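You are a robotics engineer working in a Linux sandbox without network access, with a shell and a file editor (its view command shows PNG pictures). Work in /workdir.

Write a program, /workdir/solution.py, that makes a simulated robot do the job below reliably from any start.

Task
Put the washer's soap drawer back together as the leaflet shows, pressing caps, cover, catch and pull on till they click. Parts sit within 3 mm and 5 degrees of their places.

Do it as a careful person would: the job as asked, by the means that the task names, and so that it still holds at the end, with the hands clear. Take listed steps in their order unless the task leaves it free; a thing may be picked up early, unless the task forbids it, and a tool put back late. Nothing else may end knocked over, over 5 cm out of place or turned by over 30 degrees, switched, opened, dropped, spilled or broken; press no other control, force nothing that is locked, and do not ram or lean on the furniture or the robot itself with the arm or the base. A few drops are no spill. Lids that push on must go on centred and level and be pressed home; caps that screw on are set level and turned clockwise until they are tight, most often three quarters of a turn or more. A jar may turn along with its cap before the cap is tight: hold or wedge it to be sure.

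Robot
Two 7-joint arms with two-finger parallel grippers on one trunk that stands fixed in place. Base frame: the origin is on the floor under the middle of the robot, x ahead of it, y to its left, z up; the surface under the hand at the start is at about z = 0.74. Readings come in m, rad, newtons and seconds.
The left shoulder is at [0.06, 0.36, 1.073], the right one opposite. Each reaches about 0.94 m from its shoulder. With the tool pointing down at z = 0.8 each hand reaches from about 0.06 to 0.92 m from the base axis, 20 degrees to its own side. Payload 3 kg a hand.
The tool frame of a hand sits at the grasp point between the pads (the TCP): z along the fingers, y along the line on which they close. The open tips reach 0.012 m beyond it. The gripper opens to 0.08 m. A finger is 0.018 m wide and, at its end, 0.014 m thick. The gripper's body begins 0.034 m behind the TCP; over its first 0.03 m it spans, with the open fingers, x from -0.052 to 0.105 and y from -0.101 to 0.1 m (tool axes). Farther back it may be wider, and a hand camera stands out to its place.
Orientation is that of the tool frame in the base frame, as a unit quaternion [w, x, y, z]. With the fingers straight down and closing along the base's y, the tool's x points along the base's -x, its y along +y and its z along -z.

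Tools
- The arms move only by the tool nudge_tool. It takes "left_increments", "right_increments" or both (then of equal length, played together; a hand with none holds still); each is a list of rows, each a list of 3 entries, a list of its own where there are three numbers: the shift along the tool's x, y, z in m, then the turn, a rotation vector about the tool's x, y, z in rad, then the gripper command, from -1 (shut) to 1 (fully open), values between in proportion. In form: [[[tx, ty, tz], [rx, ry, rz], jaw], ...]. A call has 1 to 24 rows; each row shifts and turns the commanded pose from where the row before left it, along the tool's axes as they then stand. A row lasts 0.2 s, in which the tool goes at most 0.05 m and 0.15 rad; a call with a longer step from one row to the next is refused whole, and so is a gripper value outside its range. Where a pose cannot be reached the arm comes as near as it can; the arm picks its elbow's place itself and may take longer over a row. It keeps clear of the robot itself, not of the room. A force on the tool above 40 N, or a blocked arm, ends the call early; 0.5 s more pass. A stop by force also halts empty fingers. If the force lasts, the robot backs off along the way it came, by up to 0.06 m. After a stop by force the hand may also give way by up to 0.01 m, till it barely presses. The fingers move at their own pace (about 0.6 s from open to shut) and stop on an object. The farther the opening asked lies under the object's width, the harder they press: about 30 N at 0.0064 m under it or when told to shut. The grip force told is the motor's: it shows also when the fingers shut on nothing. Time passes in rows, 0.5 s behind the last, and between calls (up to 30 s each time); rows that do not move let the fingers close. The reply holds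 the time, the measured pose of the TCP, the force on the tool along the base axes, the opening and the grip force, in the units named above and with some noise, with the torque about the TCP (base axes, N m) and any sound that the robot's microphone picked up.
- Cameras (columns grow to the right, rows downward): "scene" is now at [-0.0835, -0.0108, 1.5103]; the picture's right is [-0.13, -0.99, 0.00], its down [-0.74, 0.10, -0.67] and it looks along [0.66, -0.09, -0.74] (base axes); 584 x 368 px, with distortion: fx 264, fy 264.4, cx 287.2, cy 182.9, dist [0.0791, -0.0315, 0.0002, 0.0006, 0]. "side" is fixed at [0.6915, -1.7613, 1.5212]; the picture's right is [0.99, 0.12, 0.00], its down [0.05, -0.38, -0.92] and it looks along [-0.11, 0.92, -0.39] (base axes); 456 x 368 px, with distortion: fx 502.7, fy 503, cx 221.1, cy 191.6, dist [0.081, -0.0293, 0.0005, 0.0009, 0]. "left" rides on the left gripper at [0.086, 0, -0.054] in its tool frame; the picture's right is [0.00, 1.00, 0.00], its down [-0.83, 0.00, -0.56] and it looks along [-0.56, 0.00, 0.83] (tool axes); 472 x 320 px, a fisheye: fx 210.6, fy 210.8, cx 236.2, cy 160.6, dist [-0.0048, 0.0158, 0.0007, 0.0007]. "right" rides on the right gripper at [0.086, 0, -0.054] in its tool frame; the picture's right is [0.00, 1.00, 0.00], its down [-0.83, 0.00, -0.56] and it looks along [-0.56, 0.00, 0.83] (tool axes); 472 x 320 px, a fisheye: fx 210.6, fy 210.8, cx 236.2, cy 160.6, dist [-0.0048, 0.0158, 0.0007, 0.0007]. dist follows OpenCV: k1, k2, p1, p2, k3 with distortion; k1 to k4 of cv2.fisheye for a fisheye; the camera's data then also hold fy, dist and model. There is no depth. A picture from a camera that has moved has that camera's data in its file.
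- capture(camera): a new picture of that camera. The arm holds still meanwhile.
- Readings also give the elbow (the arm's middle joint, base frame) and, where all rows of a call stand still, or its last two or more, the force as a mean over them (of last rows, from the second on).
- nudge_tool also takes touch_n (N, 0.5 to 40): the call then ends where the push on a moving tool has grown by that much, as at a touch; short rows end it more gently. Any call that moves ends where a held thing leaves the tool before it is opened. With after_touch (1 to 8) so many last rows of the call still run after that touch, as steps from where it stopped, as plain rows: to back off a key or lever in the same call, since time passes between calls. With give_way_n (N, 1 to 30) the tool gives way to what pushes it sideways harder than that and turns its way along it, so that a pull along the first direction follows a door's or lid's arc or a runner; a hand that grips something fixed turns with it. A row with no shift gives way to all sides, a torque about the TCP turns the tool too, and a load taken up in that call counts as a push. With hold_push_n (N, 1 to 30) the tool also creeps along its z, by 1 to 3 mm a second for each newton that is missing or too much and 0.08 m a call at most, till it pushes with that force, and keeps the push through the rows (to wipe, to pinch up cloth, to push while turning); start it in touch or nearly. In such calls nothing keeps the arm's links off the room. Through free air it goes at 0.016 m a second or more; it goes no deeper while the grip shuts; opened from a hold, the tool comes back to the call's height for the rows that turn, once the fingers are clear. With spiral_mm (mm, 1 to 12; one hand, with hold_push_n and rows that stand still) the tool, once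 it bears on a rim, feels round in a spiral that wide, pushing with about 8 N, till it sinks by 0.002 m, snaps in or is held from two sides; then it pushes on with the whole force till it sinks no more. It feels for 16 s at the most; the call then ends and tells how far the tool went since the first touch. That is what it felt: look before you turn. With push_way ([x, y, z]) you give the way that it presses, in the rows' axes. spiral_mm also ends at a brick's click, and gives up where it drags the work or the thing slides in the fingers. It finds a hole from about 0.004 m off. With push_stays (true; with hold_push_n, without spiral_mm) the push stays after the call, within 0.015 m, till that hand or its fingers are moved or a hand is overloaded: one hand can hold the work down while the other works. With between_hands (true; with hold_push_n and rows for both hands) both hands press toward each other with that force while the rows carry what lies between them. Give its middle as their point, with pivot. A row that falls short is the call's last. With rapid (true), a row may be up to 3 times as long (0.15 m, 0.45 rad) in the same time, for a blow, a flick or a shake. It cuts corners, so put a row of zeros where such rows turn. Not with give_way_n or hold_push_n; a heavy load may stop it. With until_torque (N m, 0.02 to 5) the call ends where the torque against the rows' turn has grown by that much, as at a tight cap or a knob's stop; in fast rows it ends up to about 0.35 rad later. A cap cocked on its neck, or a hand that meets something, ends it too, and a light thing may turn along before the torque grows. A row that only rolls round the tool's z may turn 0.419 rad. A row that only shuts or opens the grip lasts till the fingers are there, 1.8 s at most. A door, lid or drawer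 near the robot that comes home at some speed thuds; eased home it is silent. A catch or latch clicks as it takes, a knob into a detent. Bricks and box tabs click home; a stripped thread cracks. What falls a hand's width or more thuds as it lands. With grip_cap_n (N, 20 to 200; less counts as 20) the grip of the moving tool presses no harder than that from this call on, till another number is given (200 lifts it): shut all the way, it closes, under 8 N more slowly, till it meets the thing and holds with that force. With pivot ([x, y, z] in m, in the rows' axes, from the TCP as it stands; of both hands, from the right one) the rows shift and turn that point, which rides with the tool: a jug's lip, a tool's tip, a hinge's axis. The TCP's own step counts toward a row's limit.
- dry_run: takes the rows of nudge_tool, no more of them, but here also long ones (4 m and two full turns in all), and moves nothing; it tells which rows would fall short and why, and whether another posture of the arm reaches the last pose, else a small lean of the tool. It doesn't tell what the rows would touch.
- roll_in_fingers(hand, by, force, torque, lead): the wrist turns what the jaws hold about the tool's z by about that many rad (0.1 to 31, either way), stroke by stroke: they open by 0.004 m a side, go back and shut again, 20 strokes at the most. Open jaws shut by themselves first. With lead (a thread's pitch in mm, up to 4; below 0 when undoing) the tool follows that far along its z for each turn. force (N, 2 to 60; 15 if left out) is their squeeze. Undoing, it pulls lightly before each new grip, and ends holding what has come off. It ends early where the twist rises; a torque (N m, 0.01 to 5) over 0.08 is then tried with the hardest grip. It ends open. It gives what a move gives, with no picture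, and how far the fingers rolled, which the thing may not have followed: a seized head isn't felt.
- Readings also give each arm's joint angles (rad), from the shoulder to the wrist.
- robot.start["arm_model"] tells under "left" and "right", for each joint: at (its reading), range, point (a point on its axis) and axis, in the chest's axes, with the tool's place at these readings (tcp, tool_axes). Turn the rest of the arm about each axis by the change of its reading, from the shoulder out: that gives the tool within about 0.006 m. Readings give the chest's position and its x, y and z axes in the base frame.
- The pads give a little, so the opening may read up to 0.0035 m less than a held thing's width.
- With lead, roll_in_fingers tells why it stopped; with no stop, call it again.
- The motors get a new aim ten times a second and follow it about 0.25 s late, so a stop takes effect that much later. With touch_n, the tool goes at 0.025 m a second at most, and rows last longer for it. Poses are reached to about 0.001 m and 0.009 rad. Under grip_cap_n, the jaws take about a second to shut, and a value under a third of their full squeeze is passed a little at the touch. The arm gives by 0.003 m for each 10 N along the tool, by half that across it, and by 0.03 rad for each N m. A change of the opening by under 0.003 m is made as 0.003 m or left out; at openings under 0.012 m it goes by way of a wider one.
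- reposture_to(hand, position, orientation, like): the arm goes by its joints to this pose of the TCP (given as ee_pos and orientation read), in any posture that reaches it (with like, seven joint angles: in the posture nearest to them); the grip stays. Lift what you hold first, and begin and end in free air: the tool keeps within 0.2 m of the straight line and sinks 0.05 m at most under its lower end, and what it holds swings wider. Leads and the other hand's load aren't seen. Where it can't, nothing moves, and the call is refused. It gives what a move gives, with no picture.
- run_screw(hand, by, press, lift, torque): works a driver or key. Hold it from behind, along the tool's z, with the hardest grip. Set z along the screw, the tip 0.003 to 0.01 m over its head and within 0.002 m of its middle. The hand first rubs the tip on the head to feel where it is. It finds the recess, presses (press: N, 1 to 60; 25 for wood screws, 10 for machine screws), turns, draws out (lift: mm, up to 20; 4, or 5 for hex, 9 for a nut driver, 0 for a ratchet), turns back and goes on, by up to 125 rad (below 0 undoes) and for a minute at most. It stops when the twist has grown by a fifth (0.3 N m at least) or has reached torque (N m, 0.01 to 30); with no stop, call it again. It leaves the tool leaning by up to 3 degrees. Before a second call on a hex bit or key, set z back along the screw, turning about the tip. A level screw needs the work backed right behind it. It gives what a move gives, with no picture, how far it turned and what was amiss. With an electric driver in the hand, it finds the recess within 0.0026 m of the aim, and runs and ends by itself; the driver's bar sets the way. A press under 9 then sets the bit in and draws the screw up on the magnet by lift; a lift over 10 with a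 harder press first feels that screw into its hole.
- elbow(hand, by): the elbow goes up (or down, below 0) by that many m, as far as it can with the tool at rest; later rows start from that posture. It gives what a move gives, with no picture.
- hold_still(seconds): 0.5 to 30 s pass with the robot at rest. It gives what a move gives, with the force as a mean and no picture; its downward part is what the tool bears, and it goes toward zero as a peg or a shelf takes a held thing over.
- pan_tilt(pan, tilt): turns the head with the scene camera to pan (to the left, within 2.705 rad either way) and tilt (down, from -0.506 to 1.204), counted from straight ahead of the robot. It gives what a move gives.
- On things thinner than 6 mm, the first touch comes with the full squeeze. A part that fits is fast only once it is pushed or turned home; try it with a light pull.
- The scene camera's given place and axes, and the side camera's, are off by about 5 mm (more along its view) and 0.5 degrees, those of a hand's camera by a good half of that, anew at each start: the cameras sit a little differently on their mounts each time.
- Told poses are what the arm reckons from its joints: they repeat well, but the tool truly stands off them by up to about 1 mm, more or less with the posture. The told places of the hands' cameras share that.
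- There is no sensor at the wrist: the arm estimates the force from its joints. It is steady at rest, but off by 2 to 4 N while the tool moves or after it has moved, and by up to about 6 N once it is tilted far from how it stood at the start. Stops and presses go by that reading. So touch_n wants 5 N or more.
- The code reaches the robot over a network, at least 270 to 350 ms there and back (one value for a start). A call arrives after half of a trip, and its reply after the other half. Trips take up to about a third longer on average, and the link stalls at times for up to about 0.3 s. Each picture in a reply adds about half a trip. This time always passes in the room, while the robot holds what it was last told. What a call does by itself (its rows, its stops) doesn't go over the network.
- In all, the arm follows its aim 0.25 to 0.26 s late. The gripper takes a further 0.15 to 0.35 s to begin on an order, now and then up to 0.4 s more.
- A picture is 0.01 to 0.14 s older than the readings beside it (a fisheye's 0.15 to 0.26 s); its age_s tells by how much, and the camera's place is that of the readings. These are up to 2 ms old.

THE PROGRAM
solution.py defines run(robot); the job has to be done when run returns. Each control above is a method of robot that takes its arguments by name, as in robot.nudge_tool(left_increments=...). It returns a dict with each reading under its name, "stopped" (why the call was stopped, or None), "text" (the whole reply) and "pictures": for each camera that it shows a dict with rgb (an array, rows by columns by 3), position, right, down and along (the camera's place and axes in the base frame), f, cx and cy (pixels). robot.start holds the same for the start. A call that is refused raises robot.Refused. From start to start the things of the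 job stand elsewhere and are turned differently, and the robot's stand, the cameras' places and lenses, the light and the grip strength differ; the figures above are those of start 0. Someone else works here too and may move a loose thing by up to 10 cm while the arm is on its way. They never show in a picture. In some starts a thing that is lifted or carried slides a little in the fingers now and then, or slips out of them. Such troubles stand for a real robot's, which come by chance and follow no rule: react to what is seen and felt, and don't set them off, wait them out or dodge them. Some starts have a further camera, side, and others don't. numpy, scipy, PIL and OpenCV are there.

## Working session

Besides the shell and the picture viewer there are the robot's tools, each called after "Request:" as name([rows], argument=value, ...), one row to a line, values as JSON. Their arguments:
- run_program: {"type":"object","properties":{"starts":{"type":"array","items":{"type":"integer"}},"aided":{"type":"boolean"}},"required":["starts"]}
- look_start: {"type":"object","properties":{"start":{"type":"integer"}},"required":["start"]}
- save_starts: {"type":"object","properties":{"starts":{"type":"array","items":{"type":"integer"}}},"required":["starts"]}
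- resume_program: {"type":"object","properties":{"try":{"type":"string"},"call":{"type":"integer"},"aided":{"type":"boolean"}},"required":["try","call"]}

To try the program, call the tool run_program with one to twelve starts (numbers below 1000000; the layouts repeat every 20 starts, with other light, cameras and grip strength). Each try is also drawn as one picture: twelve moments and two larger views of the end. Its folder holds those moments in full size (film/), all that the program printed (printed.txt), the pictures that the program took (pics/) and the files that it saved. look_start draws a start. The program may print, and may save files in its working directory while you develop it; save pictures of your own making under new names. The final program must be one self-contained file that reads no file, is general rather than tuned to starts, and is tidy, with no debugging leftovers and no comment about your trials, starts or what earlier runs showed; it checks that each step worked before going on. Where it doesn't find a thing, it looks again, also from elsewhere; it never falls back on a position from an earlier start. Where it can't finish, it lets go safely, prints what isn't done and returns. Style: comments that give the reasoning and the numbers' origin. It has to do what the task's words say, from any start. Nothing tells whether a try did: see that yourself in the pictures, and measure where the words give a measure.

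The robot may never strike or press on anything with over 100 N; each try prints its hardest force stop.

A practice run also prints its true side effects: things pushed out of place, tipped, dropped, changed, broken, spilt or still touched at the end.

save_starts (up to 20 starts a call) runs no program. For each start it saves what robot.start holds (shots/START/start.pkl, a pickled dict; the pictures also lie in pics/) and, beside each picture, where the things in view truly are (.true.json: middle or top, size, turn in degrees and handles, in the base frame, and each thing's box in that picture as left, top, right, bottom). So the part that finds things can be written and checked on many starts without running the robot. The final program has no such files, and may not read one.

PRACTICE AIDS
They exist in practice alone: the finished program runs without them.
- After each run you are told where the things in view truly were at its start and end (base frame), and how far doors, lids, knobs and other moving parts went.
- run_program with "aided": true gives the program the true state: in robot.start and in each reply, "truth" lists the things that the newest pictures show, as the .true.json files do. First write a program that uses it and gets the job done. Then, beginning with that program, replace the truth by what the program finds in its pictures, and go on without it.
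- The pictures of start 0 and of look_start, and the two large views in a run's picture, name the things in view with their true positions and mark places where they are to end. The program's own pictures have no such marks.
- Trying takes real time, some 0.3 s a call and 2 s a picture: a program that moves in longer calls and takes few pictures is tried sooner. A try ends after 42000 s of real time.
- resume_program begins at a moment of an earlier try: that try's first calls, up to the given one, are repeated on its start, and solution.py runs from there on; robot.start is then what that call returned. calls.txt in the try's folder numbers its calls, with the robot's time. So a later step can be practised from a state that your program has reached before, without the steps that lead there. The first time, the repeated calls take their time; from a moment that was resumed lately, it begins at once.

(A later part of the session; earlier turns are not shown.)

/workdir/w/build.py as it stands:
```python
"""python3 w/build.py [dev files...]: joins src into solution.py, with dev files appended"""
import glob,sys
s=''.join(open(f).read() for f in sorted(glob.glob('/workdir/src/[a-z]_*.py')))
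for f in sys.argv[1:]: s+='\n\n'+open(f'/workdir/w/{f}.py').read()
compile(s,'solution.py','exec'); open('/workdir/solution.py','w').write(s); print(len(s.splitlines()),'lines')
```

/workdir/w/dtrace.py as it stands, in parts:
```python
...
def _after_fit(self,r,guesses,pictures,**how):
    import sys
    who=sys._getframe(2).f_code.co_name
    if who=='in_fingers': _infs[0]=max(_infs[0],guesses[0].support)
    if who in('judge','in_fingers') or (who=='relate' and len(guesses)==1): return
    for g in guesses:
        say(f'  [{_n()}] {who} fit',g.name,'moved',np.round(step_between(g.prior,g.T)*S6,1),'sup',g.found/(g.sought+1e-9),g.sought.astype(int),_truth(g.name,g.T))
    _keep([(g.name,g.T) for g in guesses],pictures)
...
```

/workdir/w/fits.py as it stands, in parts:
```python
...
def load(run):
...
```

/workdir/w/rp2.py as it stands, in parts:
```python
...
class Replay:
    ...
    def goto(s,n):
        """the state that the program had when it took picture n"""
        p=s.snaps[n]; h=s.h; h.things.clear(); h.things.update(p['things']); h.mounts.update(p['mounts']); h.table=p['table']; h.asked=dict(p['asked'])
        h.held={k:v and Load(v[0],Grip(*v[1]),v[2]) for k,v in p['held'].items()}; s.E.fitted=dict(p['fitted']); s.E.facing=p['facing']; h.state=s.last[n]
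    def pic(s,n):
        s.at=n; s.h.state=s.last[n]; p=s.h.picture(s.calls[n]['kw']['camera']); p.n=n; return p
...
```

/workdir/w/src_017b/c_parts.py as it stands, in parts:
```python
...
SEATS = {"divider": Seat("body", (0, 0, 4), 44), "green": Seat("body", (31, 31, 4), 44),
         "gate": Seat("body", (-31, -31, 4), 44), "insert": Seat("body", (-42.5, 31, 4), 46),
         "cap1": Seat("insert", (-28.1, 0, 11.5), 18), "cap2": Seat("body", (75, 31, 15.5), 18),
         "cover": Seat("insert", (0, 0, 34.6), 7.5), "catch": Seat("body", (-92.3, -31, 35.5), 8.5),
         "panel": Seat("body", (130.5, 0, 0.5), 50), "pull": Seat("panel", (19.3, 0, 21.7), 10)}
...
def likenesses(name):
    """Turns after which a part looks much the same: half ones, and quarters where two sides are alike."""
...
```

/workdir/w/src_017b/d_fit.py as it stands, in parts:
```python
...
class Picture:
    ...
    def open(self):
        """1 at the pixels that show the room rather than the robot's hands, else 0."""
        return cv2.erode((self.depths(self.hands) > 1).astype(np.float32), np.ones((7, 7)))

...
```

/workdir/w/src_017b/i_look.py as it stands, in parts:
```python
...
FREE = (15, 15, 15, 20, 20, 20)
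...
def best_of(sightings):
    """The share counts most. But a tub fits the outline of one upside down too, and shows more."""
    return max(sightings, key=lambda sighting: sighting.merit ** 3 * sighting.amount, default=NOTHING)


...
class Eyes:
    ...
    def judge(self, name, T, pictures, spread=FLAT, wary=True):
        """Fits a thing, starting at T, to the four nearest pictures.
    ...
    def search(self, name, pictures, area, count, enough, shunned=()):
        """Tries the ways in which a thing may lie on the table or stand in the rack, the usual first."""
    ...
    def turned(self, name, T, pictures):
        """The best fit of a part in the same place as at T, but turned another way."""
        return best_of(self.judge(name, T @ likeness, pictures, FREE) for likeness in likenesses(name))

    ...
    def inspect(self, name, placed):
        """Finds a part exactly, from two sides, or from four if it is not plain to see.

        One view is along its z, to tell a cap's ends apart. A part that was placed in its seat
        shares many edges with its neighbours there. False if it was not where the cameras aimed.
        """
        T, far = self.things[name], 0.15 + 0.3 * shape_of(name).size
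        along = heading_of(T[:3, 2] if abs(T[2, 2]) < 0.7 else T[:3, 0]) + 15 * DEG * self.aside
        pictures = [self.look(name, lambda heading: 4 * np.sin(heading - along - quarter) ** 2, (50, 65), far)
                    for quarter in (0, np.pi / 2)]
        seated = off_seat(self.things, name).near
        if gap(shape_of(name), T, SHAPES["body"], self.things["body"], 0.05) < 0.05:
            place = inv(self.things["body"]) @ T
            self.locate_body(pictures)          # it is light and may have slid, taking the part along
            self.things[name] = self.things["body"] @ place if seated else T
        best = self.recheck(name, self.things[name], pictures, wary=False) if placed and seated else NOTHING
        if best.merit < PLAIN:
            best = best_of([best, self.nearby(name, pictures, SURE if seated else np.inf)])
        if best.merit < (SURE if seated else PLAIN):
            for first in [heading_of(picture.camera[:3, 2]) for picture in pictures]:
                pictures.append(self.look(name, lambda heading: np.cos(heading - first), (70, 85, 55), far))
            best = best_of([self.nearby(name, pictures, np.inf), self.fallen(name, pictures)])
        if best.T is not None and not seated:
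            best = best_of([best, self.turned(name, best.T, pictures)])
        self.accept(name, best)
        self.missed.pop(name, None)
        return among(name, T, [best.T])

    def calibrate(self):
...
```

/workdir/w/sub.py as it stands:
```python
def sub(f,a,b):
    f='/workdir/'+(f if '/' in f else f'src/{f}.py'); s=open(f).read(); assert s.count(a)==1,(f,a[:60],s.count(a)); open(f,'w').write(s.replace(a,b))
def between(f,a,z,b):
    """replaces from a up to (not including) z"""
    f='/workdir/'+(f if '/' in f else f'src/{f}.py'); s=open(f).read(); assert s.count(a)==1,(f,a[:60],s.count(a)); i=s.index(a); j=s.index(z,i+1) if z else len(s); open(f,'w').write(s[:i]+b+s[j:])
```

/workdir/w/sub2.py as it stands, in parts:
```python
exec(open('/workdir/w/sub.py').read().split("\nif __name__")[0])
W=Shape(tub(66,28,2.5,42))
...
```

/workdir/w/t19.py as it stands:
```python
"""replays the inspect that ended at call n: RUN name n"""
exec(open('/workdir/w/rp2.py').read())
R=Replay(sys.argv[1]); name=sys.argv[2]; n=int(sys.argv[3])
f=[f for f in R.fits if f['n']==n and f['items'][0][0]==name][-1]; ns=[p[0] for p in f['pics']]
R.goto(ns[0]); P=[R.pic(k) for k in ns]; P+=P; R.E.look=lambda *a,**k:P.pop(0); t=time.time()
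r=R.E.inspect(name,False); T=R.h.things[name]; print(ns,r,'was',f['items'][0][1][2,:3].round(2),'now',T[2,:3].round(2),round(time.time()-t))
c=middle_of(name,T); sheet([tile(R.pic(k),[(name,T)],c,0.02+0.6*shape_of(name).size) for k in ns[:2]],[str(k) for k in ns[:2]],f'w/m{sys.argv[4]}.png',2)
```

View /workdir/w/m.png

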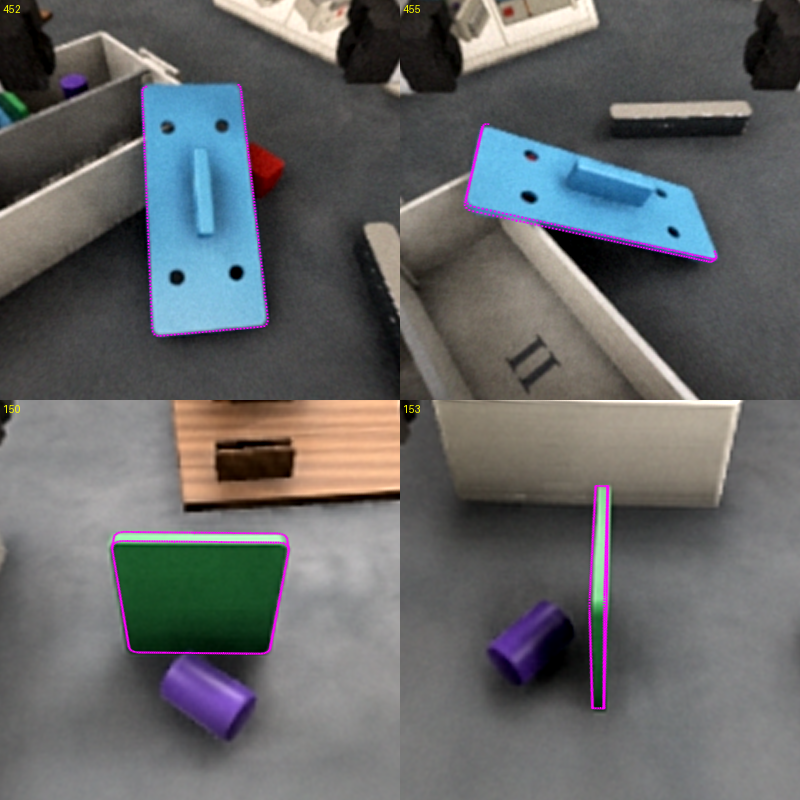

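```bash
cd /workdir && cat > /tmp/d2.py <<'EOF'
exec(open('/workdir/w/rp2.py').read())
R=Replay('017_start168'); name='cover'; R.goto(452); P=[R.pic(452),R.pic(455)]
f=[f for f in R.fits if f['n']==455 and f['items'][0][0]==name][-1]; T=f['items'][0][1]
for L in [np.eye(4)]+likenesses(name):
    s=R.E.judge(name,T@L,P,FREE); print(round(s.merit,3),round(s.amount,1),s.T[2,:3].round(2),round(s.merit**3*s.amount,1))
for k in SEATS: print(k,len(likenesses(k)),end=' ')
EOF
python3 /tmp/d2.py; cat src/g_find.py | sed -n 95,191p
```

```text
0.848 39.7 [ 0.44 -0.04 -0.9 ] 24.2
0.808 55.6 [0.44 0.06 0.9 ] 29.3
divider 1 green 3 gate 1 insert 3 cap1 1 cap2 1 cover 1 catch 3 panel 3 pull 3             facing = -unit(sight) @ T[:3, 2]
            if facing > 0.25 and picture.shows(points, around + picture.hands).all():
                hole, face = np.split(picture.sample(picture.project(points)).max(1), 2)
                weight = (facing / np.linalg.norm(sight)) ** 2
                total += weight * np.clip(0.75 - hole.mean() / (np.median(face) + 1), -0.25, 0.25)
                weights += weight
    return total / (weights + 2)


# ----------------------------------------------------------------------------
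# A part that has fallen may lean on anything. Poses are drawn at random, and those whose edges
# best meet edges that nothing else accounts for are bred from.
# ----------------------------------------------------------------------------

SLANTS = 12                 # edges are sorted into so many directions


def stray_edges(picture, tone, things):
    """For each direction, a map of the unexplained edges that may belong to a part of this tone."""
    image = picture.blurred(0.8)
    light = np.maximum(image @ BRIGHT, 0) + 15
    if tone in TONES:
        colour = image @ TONES[tone] / light
        channels, fitting = (np.log(light), colour), colour > 0.2
    else:
        channels, fitting = (np.log(light),), np.ptp(image, axis=2) / light < 0.25
    fitting = cv2.dilate(fitting.astype(np.uint8), np.ones((5, 5))) * picture.open
    maps = np.zeros((SLANTS, *light.shape), np.float32)
    for channel in channels:
        slope = np.stack(np.gradient(channel)[::-1], -1)
        steepness = np.linalg.norm(slope, axis=-1)
        rows, columns = np.nonzero(fitting * (steepness > 0.015))
        normals = unit(slope[rows, columns])
        ahead, behind = (ndimage.map_coordinates(steepness, (rows + s * normals[:, 1], columns + s * normals[:, 0]),
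                                                 order=1) for s in (1, -1))
        crest = steepness[rows, columns] >= np.maximum(ahead, behind)
        crest[crest] = ~picture.claimed(marks(np.c_[columns, rows][crest], normals[crest]), things)
        slants = np.rint(heading_of(normals.T) / np.pi * SLANTS).astype(int) % SLANTS
        np.maximum.at(maps, (slants[crest], rows[crest], columns[crest]),
                      np.minimum(steepness[rows, columns][crest] / 0.05, 1))
    return maps


def meeting_edges(shape, poses, views, count):
    """How well about so many edge points of a shape meet the views' edges, at each of many poses."""
    some = slice(None, None, max(1, len(shape.points) // count))
    points, tangents, face1, face2 = (a[some] for a in (shape.points, shape.tangents, shape.face1, shape.face2))
    scores = np.zeros(len(poses))
    for picture, depths, maps in views:
        to_camera = inv(picture.camera) @ poses
        eyes = -np.einsum("nji,nj->ni", to_camera[:, :3, :3], to_camera[:, :3, 3])
        front1, front2 = (eyes @ face.T > np.sum(face * points, 1) for face in (face1, face2))
        seen = (front1 != front2) | (front1 & (np.sum(face1 * face2, 1) < 0.5))
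        at, ahead = (apply_each(to_camera, p)[seen] for p in (points, points + MM * tangents))
        pixels = picture.pixels(at)
        slants = np.rint((heading_of((picture.pixels(ahead) - pixels).T) / np.pi + 0.5) * SLANTS).astype(int) % SLANTS
        columns, rows = np.clip(np.rint(pixels), 0, picture.size - 1).astype(int).T
        gains = (maps[slants, rows, columns] - 0.3) * (np.linalg.norm(at, axis=1) < depths[rows, columns] + 4 * MM)
        scores += np.bincount(np.nonzero(seen)[0], gains, len(poses))
    return scores


def fallen_poses(name, pictures, things, relief, around, reach):
    """The most likely poses of a part that lies anyhow, within reach of a point."""
    shape, chance = shape_of(name), np.random.default_rng(0)
    edges = [(p, p.depths(solids_of(things) + p.hands), stray_edges(p, shape.tone, things)) for p in pictures]
    extent = (shape.hi - shape.lo) / 2
    levers = np.sqrt(np.sum(extent ** 2) - extent ** 2)
    poses = np.tile(np.eye(4), (60000, 1, 1))
    poses[:, :3, :3] = Rotation.random(len(poses), random_state=0).as_matrix()
    poses[:, :2, 3] = around[:2] + chance.normal(0, reach / 2, (len(poses), 2))
    poses = poses @ shift(*-shape.middle)
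    # It lies somewhere between the table and the top of what is under it.
    low, high = relief.table - shape.lowest(poses), -relief.clearance(shape, poses, 4)
    poses[:, 2, 3] += low + (high - low) * chance.random(len(poses))
    for spread, kept, count in ((10, 1500, 50), (7, 600, 70), (4, 200, 120), (2, 60, 200)):
        views = []
        for picture, depths, maps in edges:
            wide = ndimage.maximum_filter(maps, (3, spread + 1, spread + 1), mode="wrap")
            views.append((picture, depths, ndimage.uniform_filter(wide, (1, spread + 1, spread + 1))))
        scores = np.concatenate([meeting_edges(shape, batch, views, count)
                                 for batch in np.array_split(poses, 1 + len(poses) // 1500)])
        best = np.argsort(-scores)[:kept]
        poses, scores = poses[best], scores[best]
        for _ in range(25):
            steps = chance.normal(0, 1, (kept, 6)) * spread * MM * 2 ** chance.uniform(-2, 1, (kept, 1))
            moves = np.tile(np.eye(4), (kept, 1, 1))
            moves[:, :3, :3], moves[:, :3, 3] = Rotation.from_rotvec(steps[:, 3:] / levers).as_matrix(), steps[:, :3] / 2
            tries = poses @ shift(*shape.middle) @ moves @ shift(*-shape.middle)
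            tries[:, 2, 3] += np.maximum(relief.table - shape.lowest(tries), 0)
            gains = meeting_edges(shape, tries, views, count)
            poses[gains > scores], scores = tries[gains > scores], np.maximum(gains, scores)
    poses, distinct = poses[np.argsort(-scores)], []
    for T in poses:
        if all(KDTree(apply(B, shape.corners)).query(apply(T, shape.corners))[0].mean() > 3 * MM for B in distinct):
            distinct.append(T)
    return distinct[:6]
```

```bash
cd /workdir && cat > /tmp/e.py <<'EOF'
exec(open('/workdir/w/sub.py').read())
sub('i_look','''        if best.T is not None and not seated:
            best = best_of([best, self.turned(name, best.T, pictures)])
''','''        if best.T is not None and not seated:
            # Unless it stands upright, as is most likely, it is judged as freely as its rivals.
            rival = self.turned(name, best.T, pictures)
            if best_of([best if best.T[2, 2] > 0.99 else self.judge(name, best.T, pictures, FREE), rival]) is rival:
                best = rival
''')
sub('w/dtrace.py',"if who in('judge','in_fingers') or","if who in('judge','in_fingers','fit_body') or")
EOF
python3 /tmp/e.py; python3 w/t19.py 017_start168 cover 455 1; python3 w/build.py dlog dtrace ddrop
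```

```text
[452, 455] True was [ 0.43 -0.03 -0.9 ] now [0.44 0.06 0.9 ] 2
2417 lines
```

Request:
run_program(starts=[181,182,184,186,187,189,191,194], aided=true)

```text
start 181: the program ran to its end; ended at 1988 s after 1143 calls; force stops 0; side effects: none; picture: runs/018_start181/film.png
truly, at the start (base frame, m): white dispenser body middle [0.556, -0.001, 0.766], turned -83.0 degrees; long grey divider middle [0.776, 0.401, 0.763], turned 108.0 degrees; short green divider middle [0.604, 0.339, 0.772], turned -23.0 degrees; orange liquid gate middle [0.557, 0.228, 0.776], turned -23.0 degrees; light blue softener insert middle [0.588, -0.365, 0.761], turned -63.0 degrees; white front panel middle [0.701, -0.255, 0.775], turned -89.0 degrees; purple siphon cap middle [0.751, -0.147, 0.749], turned 72.0 degrees; purple siphon cap middle [0.811, -0.31, 0.749], turned 0.0 degrees; light blue softener cover middle [0.859, -0.381, 0.753], turned -164.0 degrees; red release catch middle [0.742, 0.186, 0.751], turned -73.0 degrees; silver drawer pull middle [0.747, -0.011, 0.75], turned 102.0 degrees; wooden drying rack middle [0.613, 0.27, 0.751], turned -113.0 degrees
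truly, at the end (base frame, m): white dispenser body middle [0.558, -0.001, 0.766], turned -83.0 degrees; long grey divider middle [0.557, 0.003, 0.767], turned 97.0 degrees; short green divider middle [0.591, -0.023, 0.77], turned 97.0 degrees; orange liquid gate middle [0.523, 0.029, 0.774], turned 97.0 degrees; light blue softener insert middle [0.581, 0.049, 0.765], turned -83.0 degrees; white front panel middle [0.576, -0.135, 0.776], turned -83.0 degrees; purple siphon cap middle [0.597, -0.067, 0.77], turned 67.0 degrees; light blue softener cover middle [0.581, 0.049, 0.792], turned -83.0 degrees; red release catch middle [0.515, 0.09, 0.787], turned -82.0 degrees; silver drawer pull middle [0.577, -0.145, 0.773], turned -83.0 degrees

start 182: the program ran to its end; ended at 1914 s after 1088 calls; force stops 0; side effects: none; picture: runs/018_start182/film.png
truly, at the start (base frame, m): white dispenser body middle [0.488, -0.101, 0.766], turned -118.0 degrees; long grey divider middle [0.476, 0.298, 0.763], turned 105.0 degrees; short green divider middle [0.64, 0.206, 0.772], turned 0.0 degrees; orange liquid gate middle [0.64, 0.086, 0.776], turned 0.0 degrees; light blue softener insert middle [0.409, -0.298, 0.761], turned 9.0 degrees; white front panel middle [0.615, -0.53, 0.775], turned -143.0 degrees; purple siphon cap middle [0.77, 0.124, 0.749], turned -174.0 degrees; purple siphon cap middle [0.901, 0.159, 0.749], turned 127.0 degrees; light blue softener cover middle [0.709, -0.382, 0.753], turned 153.0 degrees; red release catch middle [0.739, -0.256, 0.751], turned -3.0 degrees; silver drawer pull middle [0.662, -0.222, 0.75], turned -3.0 degrees; wooden drying rack middle [0.675, 0.146, 0.751], turned -90.0 degrees; leaflet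 middle [0.912, -0.102, 0.873], turned -91.0 degrees
truly, at the end (base frame, m): white dispenser body middle [0.488, -0.104, 0.766], turned -118.0 degrees; long grey divider middle [0.491, -0.1, 0.767], turned 62.0 degrees; short green divider middle [0.503, -0.141, 0.77], turned -119.0 degrees; orange liquid gate middle [0.477, -0.058, 0.774], turned -118.0 degrees; light blue softener insert middle [0.538, -0.077, 0.765], turned -118.0 degrees; white front panel middle [0.424, -0.223, 0.776], turned -118.0 degrees; purple siphon cap middle [0.551, -0.053, 0.769], turned -69.0 degrees; purple siphon cap middle [0.482, -0.181, 0.77], turned 100.0 degrees; light blue softener cover middle [0.538, -0.077, 0.792], turned 62.0 degrees; red release catch middle [0.496, 0.007, 0.786], turned -119.0 degrees; silver drawer pull middle [0.419, -0.232, 0.773], turned -118.0 degrees

start 184: the program ran to its end; ended at 2393 s after 1371 calls; force stops 1, the hardest at 54 N; side effects: none; picture: runs/018_start184/film.png
truly, at the start (base frame, m): white dispenser body middle [0.615, 0.001, 0.766], turned -26.0 degrees; long grey divider middle [0.68, 0.152, 0.763], turned -5.0 degrees; short green divider middle [0.627, 0.399, 0.772], turned 10.0 degrees; orange liquid gate middle [0.649, 0.281, 0.776], turned 10.0 degrees; light blue softener insert middle [0.674, -0.275, 0.761], turned -103.0 degrees; white front panel middle [0.696, -0.464, 0.775], turned 157.0 degrees; purple siphon cap middle [0.83, 0.225, 0.749], turned 30.0 degrees; purple siphon cap middle [0.789, 0.072, 0.749], turned 73.0 degrees; light blue softener cover middle [0.845, -0.277, 0.753], turned 159.0 degrees; red release catch middle [0.76, -0.191, 0.751], turned -169.0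 degrees; silver drawer pull middle [0.549, -0.189, 0.75], turned -28.0 degrees; wooden drying rack middle [0.672, 0.346, 0.751], turned -80.0 degrees
truly, at the end (base frame, m): white dispenser body middle [0.615, 0.001, 0.766], turned -25.0 degrees; long grey divider middle [0.611, 0.002, 0.767], turned 155.0 degrees; short green divider middle [0.651, 0.018, 0.77], turned -25.0 degrees; orange liquid gate middle [0.38, -0.14, 0.742], turned 33.0 degrees; light blue softener insert middle [0.583, 0.047, 0.765], turned -25.0 degrees; white front panel middle [0.737, -0.057, 0.776], turned -25.0 degrees; purple siphon cap middle [0.692, -0.001, 0.77], turned 37.0 degrees; purple siphon cap middle [0.558, 0.059, 0.769], turned 127.0 degrees; light blue softener cover middle [0.583, 0.047, 0.792], turned -25.0 degrees; red release catch middle [0.692, -0.059, 0.755], turned 2.0 degrees; silver drawer pull middle [0.746, -0.061, 0.773], turned -25.0 degrees; wooden drying rack middle [0.672, 0.346, 0.751], turned -80.0 degrees

start 186: the program ran to its end; ended at 1277 s after 774 calls; force stops 0; side effects: none; picture: runs/018_start186/film.png
truly, at the start (base frame, m): white dispenser body middle [0.61, 0.121, 0.766], turned -17.0 degrees; long grey divider middle [0.542, 0.394, 0.763], turned 83.0 degrees; short green divider middle [0.611, 0.443, 0.772], turned 14.0 degrees; orange liquid gate middle [0.641, 0.327, 0.776], turned 14.0 degrees; light blue softener insert middle [0.537, -0.253, 0.761], turned -115.0 degrees; white front panel middle [0.614, -0.424, 0.775], turned 179.0 degrees; purple siphon cap middle [0.773, 0.26, 0.749], turned -63.0 degrees; purple siphon cap middle [0.794, 0.043, 0.749], turned 67.0 degrees; light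 blue softener cover middle [0.734, -0.23, 0.753], turned -119.0 degrees; red release catch middle [0.793, 0.111, 0.751], turned -153.0 degrees; silver drawer pull middle [0.473, -0.082, 0.75], turned 58.0 degrees; wooden drying rack middle [0.66, 0.394, 0.751], turned -76.0 degrees; leaflet middle [0.948, 0.098, 0.873], turned -83.0 degrees
truly, at the end (base frame, m): white dispenser body middle [0.613, 0.121, 0.766], turned -18.0 degrees; long grey divider middle [0.61, 0.122, 0.767], turned -18.0 degrees; short green divider middle [0.648, 0.142, 0.77], turned -17.0 degrees; orange liquid gate middle [0.571, 0.102, 0.774], turned 162.0 degrees; light blue softener insert middle [0.579, 0.164, 0.765], turned -18.0 degrees; white front panel middle [0.742, 0.08, 0.776], turned -18.0 degrees; purple siphon cap middle [0.69, 0.129, 0.77], turned 65.0 degrees; light blue softener cover middle [0.579, 0.164, 0.792], turned 163.0 degrees; red release catch middle [0.512, 0.12, 0.787], turned 162.0 degrees; silver drawer pull middle [0.752, 0.077, 0.773], turned -17.0 degrees; wooden drying rack middle [0.657, 0.392, 0.751], turned -76.0 degrees

start 187: the program ran to its end; ended at 1657 s after 1036 calls; force stops 0; side effects: none; picture: runs/018_start187/film.png
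truly, at the start (base frame, m): white dispenser body middle [0.58, 0.015, 0.766], turned -89.0 degrees; long grey divider middle [0.425, 0.167, 0.763], turned -111.0 degrees; short green divider middle [0.641, 0.362, 0.772], turned -3.0 degrees; orange liquid gate middle [0.635, 0.242, 0.776], turned -3.0 degrees; light blue softener insert middle [0.463, -0.188, 0.761], turned 28.0 degrees; white front panel middle [0.539, -0.546, 0.775], turned 26.0 degrees; purple siphon cap middle [0.713, 0.149, 0.749], turned -21.0 degrees; purple siphon cap middle [0.693, -0.018, 0.749], turned 40.0 degrees; light blue softener cover middle [0.699, -0.369, 0.753], turned 109.0 degrees; red release catch middle [0.742, -0.198, 0.751], turned 34.0 degrees; silver drawer pull middle [0.77, -0.029, 0.75], turned 33.0 degrees; wooden drying rack middle [0.673, 0.301, 0.751], turned -93.0 degrees; leaflet middle [0.94, -0.04, 0.873], turned -96.0 degrees
truly, at the end (base frame, m): white dispenser body middle [0.582, 0.016, 0.766], turned -89.0 degrees; long grey divider middle [0.583, 0.02, 0.767], turned -89.0 degrees; short green divider middle [0.724, 0.271, 0.748], turned -14.0 degrees; orange liquid gate middle [0.552, 0.05, 0.774], turned -88.0 degrees; light blue softener insert middle [0.613, 0.064, 0.765], turned -89.0 degrees; white front panel middle [0.586, -0.119, 0.776], turned -89.0 degrees; purple siphon cap middle [0.615, -0.054, 0.77], turned -49.0 degrees; light blue softener cover middle [0.613, 0.064, 0.792], turned 91.0 degrees; red release catch middle [0.549, 0.111, 0.787], turned 91.0 degrees; silver drawer pull middle [0.586, -0.13, 0.773], turned -89.0 degrees

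start 189: the program ran to its end; ended at 1969 s after 1108 calls; force stops 0; side effects: none; picture: runs/018_start189/film.png
truly, at the start (base frame, m): white dispenser body middle [0.593, -0.13, 0.766], turned 69.0 degrees; long grey divider middle [0.888, 0.142, 0.769], turned -97.0 degrees; short green divider middle [0.803, 0.224, 0.772], turned -3.0 degrees; orange liquid gate middle [0.797, 0.103, 0.776], turned -3.0 degrees; light blue softener insert middle [0.823, -0.335, 0.761], turned 132.0 degrees; white front panel middle [0.725, -0.599, 0.775], turned -100.0 degrees; purple siphon cap middle [0.767, 0.004, 0.749], turned 163.0 degrees; purple siphon cap middle [0.73, -0.361, 0.749], turned -73.0 degrees; light blue softener cover middle [0.703, -0.45, 0.753], turned -2.0 degrees; red release catch middle [0.807, -0.091, 0.751], turned 116.0 degrees; silver drawer pull middle [0.858, -0.171, 0.75], turned -114.0 degrees
truly, at the end (base frame, m): white dispenser body middle [0.592, -0.128, 0.766], turned 70.0 degrees; long grey divider middle [0.59, -0.132, 0.767], turned 70.0 degrees; short green divider middle [0.571, -0.093, 0.769], turned 70.0 degrees; orange liquid gate middle [0.421, 0.061, 0.742], turned -28.0 degrees; light blue softener insert middle [0.58, 0.219, 0.768], turned 30.0 degrees; white front panel middle [0.638, -0.001, 0.776], turned 70.0 degrees; purple siphon cap middle [0.767, 0.004, 0.749], turned 163.0 degrees; purple siphon cap middle [0.587, -0.051, 0.77], turned -168.0 degrees; light blue softener cover middle [0.703, -0.45, 0.753], turned -2.0 degrees; red release catch middle [0.588, -0.229, 0.787], turned -113.0 degrees; silver drawer pull middle [0.642, 0.008, 0.773], turned 69.0 degrees

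start 191: the program ran to its end; ended at 1903 s after 1056 calls; force stops 0; side effects: none; picture: runs/018_start191/film.png
truly, at the start (base frame, m): white dispenser body middle [0.589, -0.01, 0.766], turned -70.0 degrees; long grey divider middle [0.777, 0.266, 0.763], turned 58.0 degrees; short green divider middle [0.659, 0.436, 0.772], turned -11.0 degrees; orange liquid gate middle [0.637, 0.318, 0.776], turned -11.0 degrees; light blue softener insert middle [0.575, -0.246, 0.761], turned 115.0 degrees; white front panel middle [0.509, -0.398, 0.775], turned 91.0 degrees; purple siphon cap middle [0.737, 0.044, 0.749], turned -48.0 degrees; purple siphon cap middle [0.722, 0.112, 0.749], turned 0.0 degrees; light blue softener cover middle [0.784, -0.142, 0.753], turned -98.0 degrees; red release catch middle [0.786, 0.046, 0.751], turned 113.0 degrees; silver drawer pull middle [0.902, -0.342, 0.75], turned 177.0 degrees; wooden drying rack middle [0.682, 0.37, 0.751], turned -101.0 degrees
truly, at the end (base frame, m): white dispenser body middle [0.592, -0.009, 0.766], turned -69.0 degrees; long grey divider middle [0.591, -0.005, 0.767], turned -69.0 degrees; short green divider middle [0.631, -0.022, 0.77], turned 111.0 degrees; orange liquid gate middle [0.552, 0.013, 0.774], turned 110.0 degrees; light blue softener insert middle [0.605, 0.046, 0.765], turned -69.0 degrees; white front panel middle [0.64, -0.135, 0.776], turned -69.0 degrees; purple siphon cap middle [0.646, -0.064, 0.77], turned 49.0 degrees; light blue softener cover middle [0.605, 0.046, 0.792], turned -69.0 degrees; red release catch middle [0.529, 0.07, 0.787], turned 110.0 degrees; silver drawer pull middle [0.644, -0.145, 0.773], turned -69.0 degrees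; wooden drying rack middle [0.682, 0.37, 0.751], turned -101.0 degrees

start 194: the program ran to its end; ended at 2250 s after 1259 calls; force stops 0; side effects: none; picture: runs/018_start194/film.png
truly, at the start (base frame, m): white dispenser body middle [0.573, -0.036, 0.766], turned 71.0 degrees; long grey divider middle [0.669, 0.38, 0.769], turned 89.0 degrees; short green divider middle [0.588, 0.365, 0.772], turned -4.0 degrees; orange liquid gate middle [0.58, 0.246, 0.776], turned -4.0 degrees; light blue softener insert middle [0.51, -0.281, 0.761], turned 0.0 degrees; white front panel middle [0.603, -0.605, 0.775], turned -60.0 degrees; purple siphon cap middle [0.703, -0.029, 0.749], turned 99.0 degrees; purple siphon cap middle [0.865, 0.285, 0.749], turned -162.0 degrees; light blue softener cover middle [0.856, -0.351, 0.753], turned 136.0 degrees; red release catch middle [0.74, 0.089, 0.751], turned 145.0 degrees; silver drawer pull middle [0.562, -0.488, 0.75], turned 58.0 degrees; wooden drying rack middle [0.619, 0.303, 0.751], turned -94.0 degrees
truly, at the end (base frame, m): white dispenser body middle [0.573, -0.036, 0.766], turned 70.0 degrees; long grey divider middle [0.572, -0.04, 0.767], turned -110.0 degrees; short green divider middle [0.554, -0.002, 0.77], turned -109.0 degrees; orange liquid gate middle [0.591, -0.079, 0.767], turned -8.0 degrees; white front panel middle [0.618, 0.091, 0.776], turned 70.0 degrees; purple siphon cap middle [0.567, 0.041, 0.77], turned 170.0 degrees; light blue softener cover middle [0.528, -0.07, 0.792], turned 71.0 degrees; red release catch middle [0.57, -0.137, 0.787], turned 71.0 degrees; silver drawer pull middle [0.622, 0.101, 0.773], turned 71.0 degrees; wooden drying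 rack middle [0.619, 0.303, 0.751], turned -94.0 degrees
```

```bash
cd /workdir && python3 w/sum.py 018 2000 | sed 's/ in .*;/;/' | cut -c1-330
```

```text
181 divider@69 -0 | green@109 0 | gate@153 0 | insert@199 
   DROP@201 insert 80 
   !!203 the part slipped out of the fingers; insert@224 -0 | 
   !!266 the part slipped out of the fingers; cap1:table@291 *thud 
   !!293 the part slipped out of the fingers; cap1:table@313 
   !!316 the part slipped out of the fingers; cap1:table@341 70 
   !!344 the place is taken; cap1:table@345 0 cap1:table@398 -2 cap1@423 
   DROP@425 cap1 50 
   !!427 the part slipped out of the fingers; hunt@441:0.61 hunt@454:0.52 
   !!454 no grasp within reach; hunt@493:0.48 
   !!493 no grasp within reach; [493] FAILED cap1 t=1253 cap2:table@538 
   !!540 the part slipped out of the fingers; -1 cap2:table@567 -2 
   !!584 no clear way; cap2:table@630 55 
   !!634 the place is taken; cap2:table@635 -0 cap2@689 
   !!691 the part slipped out of the fingers; cap2:table@716 -0 cap2:table@742 -1 cap2@768 1 *snap [786] FAILED cap2 t=1890 cover@831 
   DROP@833 cover 181 
   !!835 the part slipped out of the fingers; cover@853 3 *snap | catch@900 
   DROP@902 catch 50 
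   !!904 the part slipped out of the fingers; catch:table@928 1 -1 catch:table@954 72 
   !!958 the place is taken; catch:table@959 0 LOST:cap1 catch@1015 2 *snap | panel@1058 1 | pull@1098 press *snap -0 | end 1143 2621 memory 267
182 divider@67 -0 | green@109 44 0 | gate@157 
   DROP@159 gate 192 
   !!161 the part slipped out of the fingers; gate@179 0 | insert@222 0 | cap1:table@262 -1 -2 cap1:table@288 -1 cap1@315 19 2 *snap | cap2:table@367 1 cap2:table@393 -1 cap2:table@421 -0 cap2@446 2 *snap | cover@490 1 *snap | catch@534 
   DROP@536 catch 25 
   !!538 the part slipped out of the fingers; hunt@552:0.15 
   !!552 the catch is not where it was; LOST:catch hunt@593:0.22 
   !!593 the catch is not where it was; LOST:catch hunt@634:0.22 
   !!634 the catch is not where it was; LOST:catch hunt@675:0.18 
   !!675 the catch is not where it was; LOST:catch hunt@716:0.20 
   !!716 the catch is not where it was; LOST:catch hunt@757:0.16 
   !!757 the catch is not where it was; LOST:catch hunt@798:0.13 
   !!798 the catch is not where it was; LOST:catch hunt@839:0.14 
   !!839 the catch is not where it was; [839] FAILED catch t=2043 LOST:catch panel@884 0 | pull@925 
   DROP@927 pull 78 
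   !!929 the part slipped out of the fingers; hunt@942:0.76 pull:pass@964 pull@980 dry: joint 1 at its end  [982] SHORT ['left hand out of reach, approached as far as the arm can: row 8 (row 8: joint 1 at its end (1 is [984] SHORT ['left hand out of reach, approached as far as the arm can: row 1 (row 1: joint 1 at its end (1 is 
   !!984 the hand fell short of its goal; pull@984 dry: joint 1 at its end  [986] SHORT ['left hand out of reach, approached as far as the arm can: row 1 (row 1: joint 1 at its end (1 is [988] SHORT ['left hand out of reach, approached as far as the arm can: row 1 (row 1: joint 1 at its end (1 is 
   !!988 the hand fell short of its goal in follow<_drop_fo
184 divider@70 | green@113 0 | gate@156 
   DROP@158 gate 134 
   !!160 the part slipped out of the fingers; 
   !!184 the grasp missed; 
   !!230 the grasp missed; 
   !!277 the grasp missed; 1 gate:table@322 2 gate:table@349 4 5 
   !!375 the fingers met something; 
   !!423 the grasp missed; 
   !!469 the grasp missed; [469] FAILED gate t=1298 insert@514 
   DROP@516 insert 191 
   !!518 the part slipped out of the fingers; 
   !!538 the insert has been moved; 
   !!579 the insert has been moved; insert@624 dry:meet dry:meet dry:meet dry:meet -0 | 4 
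   !!671 the fingers met something; cap1:table@723 5 cap1@748 18 2 *snap | cap2:table@796 5 cap2@823 1 *snap | 1 cover@865 
   DROP@867 cover 228 
   !!869 the part slipped out of the fingers; hunt@882:0.84 cover@893 0 *snap | catch@940 
   DROP@942 catch 152 *thud 
   !!944 the part slipped out of the fingers; 
   !!958 no grasp within reach; 
   !!992 no grasp within reach; 
   !!1026 no grasp within reach; 
   !!1060 no grasp within reach; 
   !!1094 no grasp within reach; 
   !!1128 no grasp within reach; 
   !!1162 no grasp within reach; 
   !!1196 no grasp within reach; [1196] FAILED catch t=2690 panel@1242 
   DROP@1244 panel 156 
   !!1246 the part slipped out of the fingers; panel:pass@1270 panel@1285 0 | pull@1327 press *snap 4 | end 1371 3055 memory 272
186 divider@70 -0 | green@110 0 | gate@153 
   DROP@155 gate 98 
   !!157 the part slipped out of the fingers; hunt@170:0.89 gate:pass@187 gate@203 0 | 
   !!237 the insert has been moved; insert@284 -0 | cap1:table@326 1 cap1@352 
   DROP@354 cap1 147 
   !!356 the part slipped out of the fingers; cap1@374 19 2 *snap | cap2:table@421 3 cap2:table@447 1 cap2@472 
   DROP@474 cap2 0 
   !!476 the part slipped out of the fingers; press 2 *snap | 0 cover@517 
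   DROP@519 cover 129 
   !!521 the part slipped out of the fingers; cover@541 2 *snap | catch@582 2 *snap | panel@628 
   DROP@630 panel 58 *thud 
   !!632 the part slipped out of the fingers; panel@652 [660] SHORT ['right hand out of reach, approached as far as the arm can: row 18 (row 18: the arm would meet th 51 51 51 0 | pull@711 
   DROP@713 pull 202 
   !!715 the part slipped out of the fingers; pull@733 press 0 *snap | end 774 1749 memory 266
187 divider@67 
   DROP@69 divider 86 
   !!71 the part slipped out of the fingers; divider@91 -0 | green@134 
   DROP@137 green 111 
   !!139 the part slipped out of the fingers; hunt@152:0.80 12 
   !!166 the fingers met something; 12 
   !!210 the fingers met something; 11 
   !!253 the fingers met something; 11 
   !!297 the fingers met something; 11 
   !!342 the fingers met something; 11 
   !!387 the fingers met something; 11 
   !!431 the fingers met something; 12 
   !!475 the fingers met something; [475] FAILED green t=925 gate@521 44 0 | insert@570 0 | cap1:table@610 1 cap1:table@636 0 cap1@661 
   DROP@663 cap1 0 
   !!665 the part slipped out of the fingers; press 2 *snap | cap2~:table@704 2 -1 cap2:table@731 0 cap2@756 
   DROP@758 cap2 207 *thud 
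   !!760 the part slipped out of the fingers; cap2@778 2 *snap | cover@823 1 *snap | catch@871 1 *snap | panel@916 51 51 51 0 | pull@972 
   DROP@974 pull 210 *thud 
   !!976 the part slipped out of the fingers; pull@994 press 1 *snap | end 1036 2199 memory 270
189 divider~:table@69 -1 divider@96 0 | green@138 
   DROP@140 green 127 
   !!142 the part slipped out of the fingers; green:pass@160 green@177 0 | gate@222 
   DROP@224 gate 130 
   !!226 the part slipped out of the fingers; hunt@239:0.82 
   !!253 the catch has been moved; gate:drag@289 1 gate:table@318 -2 -0 gate:table@347 -0 
   !!361 no grasp within reach; gate:drag@394 0 gate:table@421 -1 gate:table@447 -1 [456] FAILED gate t=1232 insert@501 
   DROP@503 insert 97 
   !!505 the part slipped out of the fingers; insert:pass@529 
   !!540 the other hand missed the part; insert:pass@542 
   !!554 the other hand missed the part; insert:table@556 -0 insert:pass@617 
   !!627 the other hand missed the part; insert:pass@629 
   !!641 the other hand missed the part; insert:table@643 -3 insert:pass@698 
   !!708 the other hand missed the part; insert:pass@710 
   !!722 the other hand missed the part; [723] FAILED insert t=1811 insert:table@723 -2 cap2:table@780 -3 cap2@808 2 *snap | catch@877 
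   DROP@879 catch 95 *thud 
   !!881 the part slipped out of the fingers; catch:table@900 1 catch@927 1 *snap | panel@971 50 50 50 50 50 50 50 48 -0 | pull@1065 press 2 *snap | end 1108 2681 memory 274
191 divider@69 | green@112 1 | gate@156 
   DROP@159 gate 4 
   !!161 the part slipped out of the fingers; hunt@175:0.75 gate@186 | insert@229 
   DROP@231 insert 106 
   !!233 the part slipped out of the fingers; hunt@246:0.79 insert@257 0 | cap1:table@297 -0 cap1:table@323 -0 cap1@349 
   DROP@351 cap1 17 
   !!353 the part slipped out of the fingers; hunt@366:0.32 
   !!366 no grasp within reach; LOST:cap1 hunt@405:0.25 
   !!405 the cap is not where it was; LOST:cap1 hunt@446:0.26 
   !!446 the cap is not where it was; LOST:cap1 hunt@487:0.23 
   !!487 the cap is not where it was; LOST:cap1 hunt@528:0.21 
   !!528 the cap is not where it was; LOST:cap1 hunt@569:0.29 
   !!569 the cap is not where it was; [569] FAILED cap1 t=1432 LOST:cap1 cap2:table@617 2 cap2:table@642 -1 cap2@668 
   DROP@670 cap2 0 
   !!672 the part slipped out of the fingers; press 3 *snap | cover@713 1 *snap | catch@759 
   DROP@761 catch 149 *thud 
   !!763 the part slipped out of the fingers; catch:table@782 0 catch:table@808 62 
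   !!812 the place is taken; catch:table@813 -0 LOST:cap1 catch@866 2 *snap | panel@910 
   DROP@913 panel 26 *thud 
   !!915 the part slipped out of the fingers; panel@936 50 0 | -1 pull~:table@984 0 pull@1011 press 1 *snap | end 1056 2494 memory 273
194 divider@70 -0 | green@114 44 0 | gate@162 
   DROP@164 gate 0 
   !!166 the part slipped out of the fingers; hunt@180:0.63 
   !!186 no grasp within reach; 
   !!218 no grasp within reach; hunt@259:0.64 
   !!259 no grasp within reach; 
   !!293 no grasp within reach; 
   !!327 no grasp within reach; 
   !!361 no grasp within reach; 
   !!395 no grasp within reach; 
   !!429 no grasp within reach; [429] FAILED gate t=960 insert@474 -0 | cap1:table@517 0 cap1:table@546 0 cap1:table@574 -0 cap1@600 
   DROP@604 cap1 15 
   !!606 the part slipped out of the fingers; dry: joint 1 at its end  [617] SHORT ['left hand out of reach, approached as far as the arm can: row 3 (row 3: joint 1 at its end (1 is 
   !!619 the hand fell short of its goal; hunt@659:0.50 
   !!659 no grasp within reach; hunt@700:0.65 
   !!700 no grasp within reach; 
   !!735 no grasp within reach; hunt@777:0.52 
   !!777 no grasp within reach; [777] FAILED cap1 t=1763 cap2:table@825 1 -2 cap2:table@851 -0 cap2@877 1 *snap | cover:table@922 -1 cover@948 4 *snap | catch@994 2 *snap | panel@1041 
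   DROP@1043 panel 100 
   !!1045 the part slipped out of the fingers; panel:drag@1058 -1 panel:drag@1075 0 panel~:pass@1103 *thud 
   !!1113 the other hand missed the part; 
   !!1114 the part slipped out of the fingers; hunt@1131:0.82 panel~:pass@1150 panel@1166 0 | pull@1212 press 1 *snap | end 1259 2882 memory 263
```

```bash
cd /workdir && cat w/calls.py; sed -n 1,60p w/rp2.py; cat > w/slips.py <<'EOF'
import glob,pickle,re,numpy as np,sys
def calls(d):
    f=open(d+'/log.pkl','rb'); pickle.load(f)
    while True:
        try: e=pickle.load(f)
        except Exception: return
        if 'n' in e: e['out'].pop('pictures',None); yield e
for d in sorted(sum((glob.glob(f'runs/{a}_start*') for a in sys.argv[1:]),[])):
    L=open(d+'/out.txt').read().split('\n'); S=[]; drop=-9; close=0; name=''
    for l in L:
        m=re.search(r'\[(\d+)\]',l); n=m and int(m.group(1))
        if 'DROP' in l: drop=n
        if 'close True' in l: close=n
        if '] pick ' in l and 'fit' not in l: name=l.split()[-1]
        if 'TROUBLE the part slipped' in l and n-drop>3: S.append((close,n,name))
    if not S: continue
    C={e['n']:e for e in calls(d)}
    for c,n,name in S:
        hand='left' if 'left_increments' in C[n]['kw'] else 'right'; a,b=C[c]['out'],C[n]['out']
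        p=np.array(b[hand+'_ee_pos'])-a[hand+'_ee_pos']
        print(d[5:],name,'calls',n-c,'dt %.1f'%(b['time']-a['time']),'far %.0f up %.0f'%(np.hypot(*p[:2])*1e3,p[2]*1e3))
EOF
python3 w/slips.py 013 014 015 016 017 018
```

```text
"""python3 w/calls.py RUN a b: poses and forces of calls"""
import pickle,sys,numpy as np
np.set_printoptions(precision=1,suppress=True,linewidth=200)
exec(open('/workdir/w/fits.py').read().split('if __name__')[0]); L=load(sys.argv[1])[0]['log']; np.set_printoptions(precision=1)
for e in L:
    if 'n' in e and int(sys.argv[2])<=e['n']<=int(sys.argv[3]):
        o=e['out']
        if e['call']=='dry_run': continue
        if e['call']=='capture': print(e['n'],'capture',e['kw']); continue
        h=[h for h in('left','right') if h+'_increments' in e['kw']]; h=h[0] if h else e['kw'].get('hand','left')
        rows=e['kw'].get(h+'_increments',[])
        print(e['n'],h,len(rows),'sum',np.sum([r[0] for r in rows],0)*1e3,{k:v for k,v in e['kw'].items() if 'incr' not in k},'pos',np.array(o[h+'_ee_pos'])*1e3,'F',np.array(o[h+'_ft_force']),'op %.1f'%(o[h+'_opening']*1e3),str(o['stopped'] or '')[:60],o.get('heard') or '')
"""faithful replay of logged pictures"""
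exec(open('/workdir/w/rp.py').read())
class Replay:
    def __init__(s,run):
        s.D,s.calls,s.fits=load(run); s.start=s.D['start']; s.states=s.D['log'][-1].get('states',[]); s.snaps=s.D['log'][-1].get('snaps',{})
        s.h=Hands(s); s.E=Eyes(s.h); s.last={}; st=s.start
        for n,e in s.calls.items():
            if e['call']!='capture' and 'left_opening' in e['out']: st=e['out']
            s.last[n]=st
    def capture(s,camera): return s.calls[s.at]['out']
    def dry_run(s,**k): return {'text':''}
    def goto(s,n):
        """the state that the program had when it took picture n"""
        p=s.snaps[n]; h=s.h; h.things.clear(); h.things.update(p['things']); h.mounts.update(p['mounts']); h.table=p['table']; h.asked=dict(p['asked'])
        h.held={k:v and Load(v[0],Grip(*v[1]),v[2]) for k,v in p['held'].items()}; s.E.fitted=dict(p['fitted']); s.E.facing=p['facing']; h.state=s.last[n]
    def pic(s,n):
        s.at=n; s.h.state=s.last[n]; p=s.h.picture(s.calls[n]['kw']['camera']); p.n=n; return p
    def use(s,f):
        h=s.h; h.things.clear(); h.things.update(f['things']); h.mounts.update(f['mounts']); h.table=f['table']
        st=[t for t in s.states if t['n']<f['n']]
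        if st: s.E.fitted=dict(st[-1]['fitted']); s.E.facing=st[-1]['facing']
        return [s.pic(n) for n,_,_ in f['pics']]
    def err(s,n,name,T):
        Us=[t['centre'] for t in s.calls[n]['out'].get('truth',[]) if NAMES.get(t['name'])==kind(name)]
        if not Us: return None
        return min((apply(T,shape_of(name).middle)-U for U in Us),key=np.linalg.norm)*1e3Traceback (most recent call last):
  File "/workdir/w/slips.py", line 19, in <module>
    hand='left' if 'left_increments' in C[n]['kw'] else 'right'; a,b=C[c]['out'],C[n]['out']
                                        ~^^^
KeyError: 48
```

```bash
cd /workdir && sed -i "s/        if 'n' in e: e\['out'\].pop('pictures',None); yield e/        for e in e.get('log',[e]):\n            if 'n' in e: e['out'].pop('pictures',None); yield e/; s/    f=open(d+'\/log.pkl','rb'); pickle.load(f)/    f=open(d+'\/log.pkl','rb')/" w/slips.py && python3 w/slips.py 014 015 016 017 018 2>&1 | tail -40
```

```text
014_start123 insert calls 2 dt 3.5 far 26 up 87
014_start123 panel calls 1 dt 1.7 far 1 up 30
014_start129 pull calls 23 dt 43.1 far 511 up 250
014_start130 divider calls 10 dt 25.2 far 261 up 166
Traceback (most recent call last):
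  File "/workdir/w/slips.py", line 10, in <module>
    L=open(d+'/out.txt').read().split('\n'); S=[]; drop=-9; close=0; name=''
      ~~~~^^^^^^^^^^^^^^
FileNotFoundError: [Errno 2] No such file or directory: 'runs/015_start0/out.txt'
```

```bash
cd /workdir && sed -i "s/^    L=open(d+'\/out.txt')/    if not glob.glob(d+'\/out.txt'): continue\n    L=open(d+'\/out.txt')/" w/slips.py && python3 w/slips.py 01[0-3] 016 017 018 2>&1 | tail -45 | sed 's/_start/ /' | paste - - | column -t
```

```text
bash: column: command not found
```

```bash
cd /workdir && python3 w/slips.py 01[0-3] 016 017 018 2>&1 | tail -45 | sed 's/_start/ /; s/calls //' | paste - - 
```

```text
012 4 insert 63 dt 157.5 far 394 up 244	012 4 insert 137 dt 300.1 far 333 up 200
012 4 insert 14 dt 35.9 far 312 up 198	013 16 divider 2 dt 7.0 far 337 up 87
013 16 divider 96 dt 196.4 far 171 up 221	013 16 divider 164 dt 325.3 far 35 up 214
013 4 divider 193 dt 333.7 far 284 up 240	013 7 cap1 1 dt 1.7 far 0 up 29
013 7 cap1 2 dt 2.9 far 41 up 90	016 146 cap2 3 dt 3.7 far 62 up 86
016 147 pull 1 dt 1.5 far 1 up 30	016 147 pull 3 dt 3.8 far 38 up 101
016 149 panel 3 dt 3.7 far 50 up 87	016 151 insert 3 dt 3.2 far 3 up 82
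016 151 cap1 3 dt 5.6 far 24 up 94	016 151 cap2 3 dt 3.7 far 26 up 84
016 152 cap1 3 dt 4.8 far 53 up 87	017 163 divider 1 dt 1.6 far 1 up 29
017 163 cap2 3 dt 3.7 far 67 up 90	017 163 catch 3 dt 4.9 far 153 up 88
017 168 divider 3 dt 5.7 far 313 up 90	017 168 cover 112 dt 195.9 far 719 up 259
017 168 panel 3 dt 3.8 far 18 up 141	017 176 cap2 3 dt 4.1 far 63 up 87
017 176 cover 3 dt 4.0 far 102 up 90	018 181 cap1 1 dt 1.7 far 1 up 30
018 181 cap1 3 dt 7.4 far 279 up 89	018 181 cap1 4 dt 7.7 far 48 up 73
018 181 cap2 3 dt 7.4 far 327 up 93	018 181 cap2 3 dt 4.1 far 48 up 86
018 194 panel 12 dt 21.9 far 508 up 39	
```

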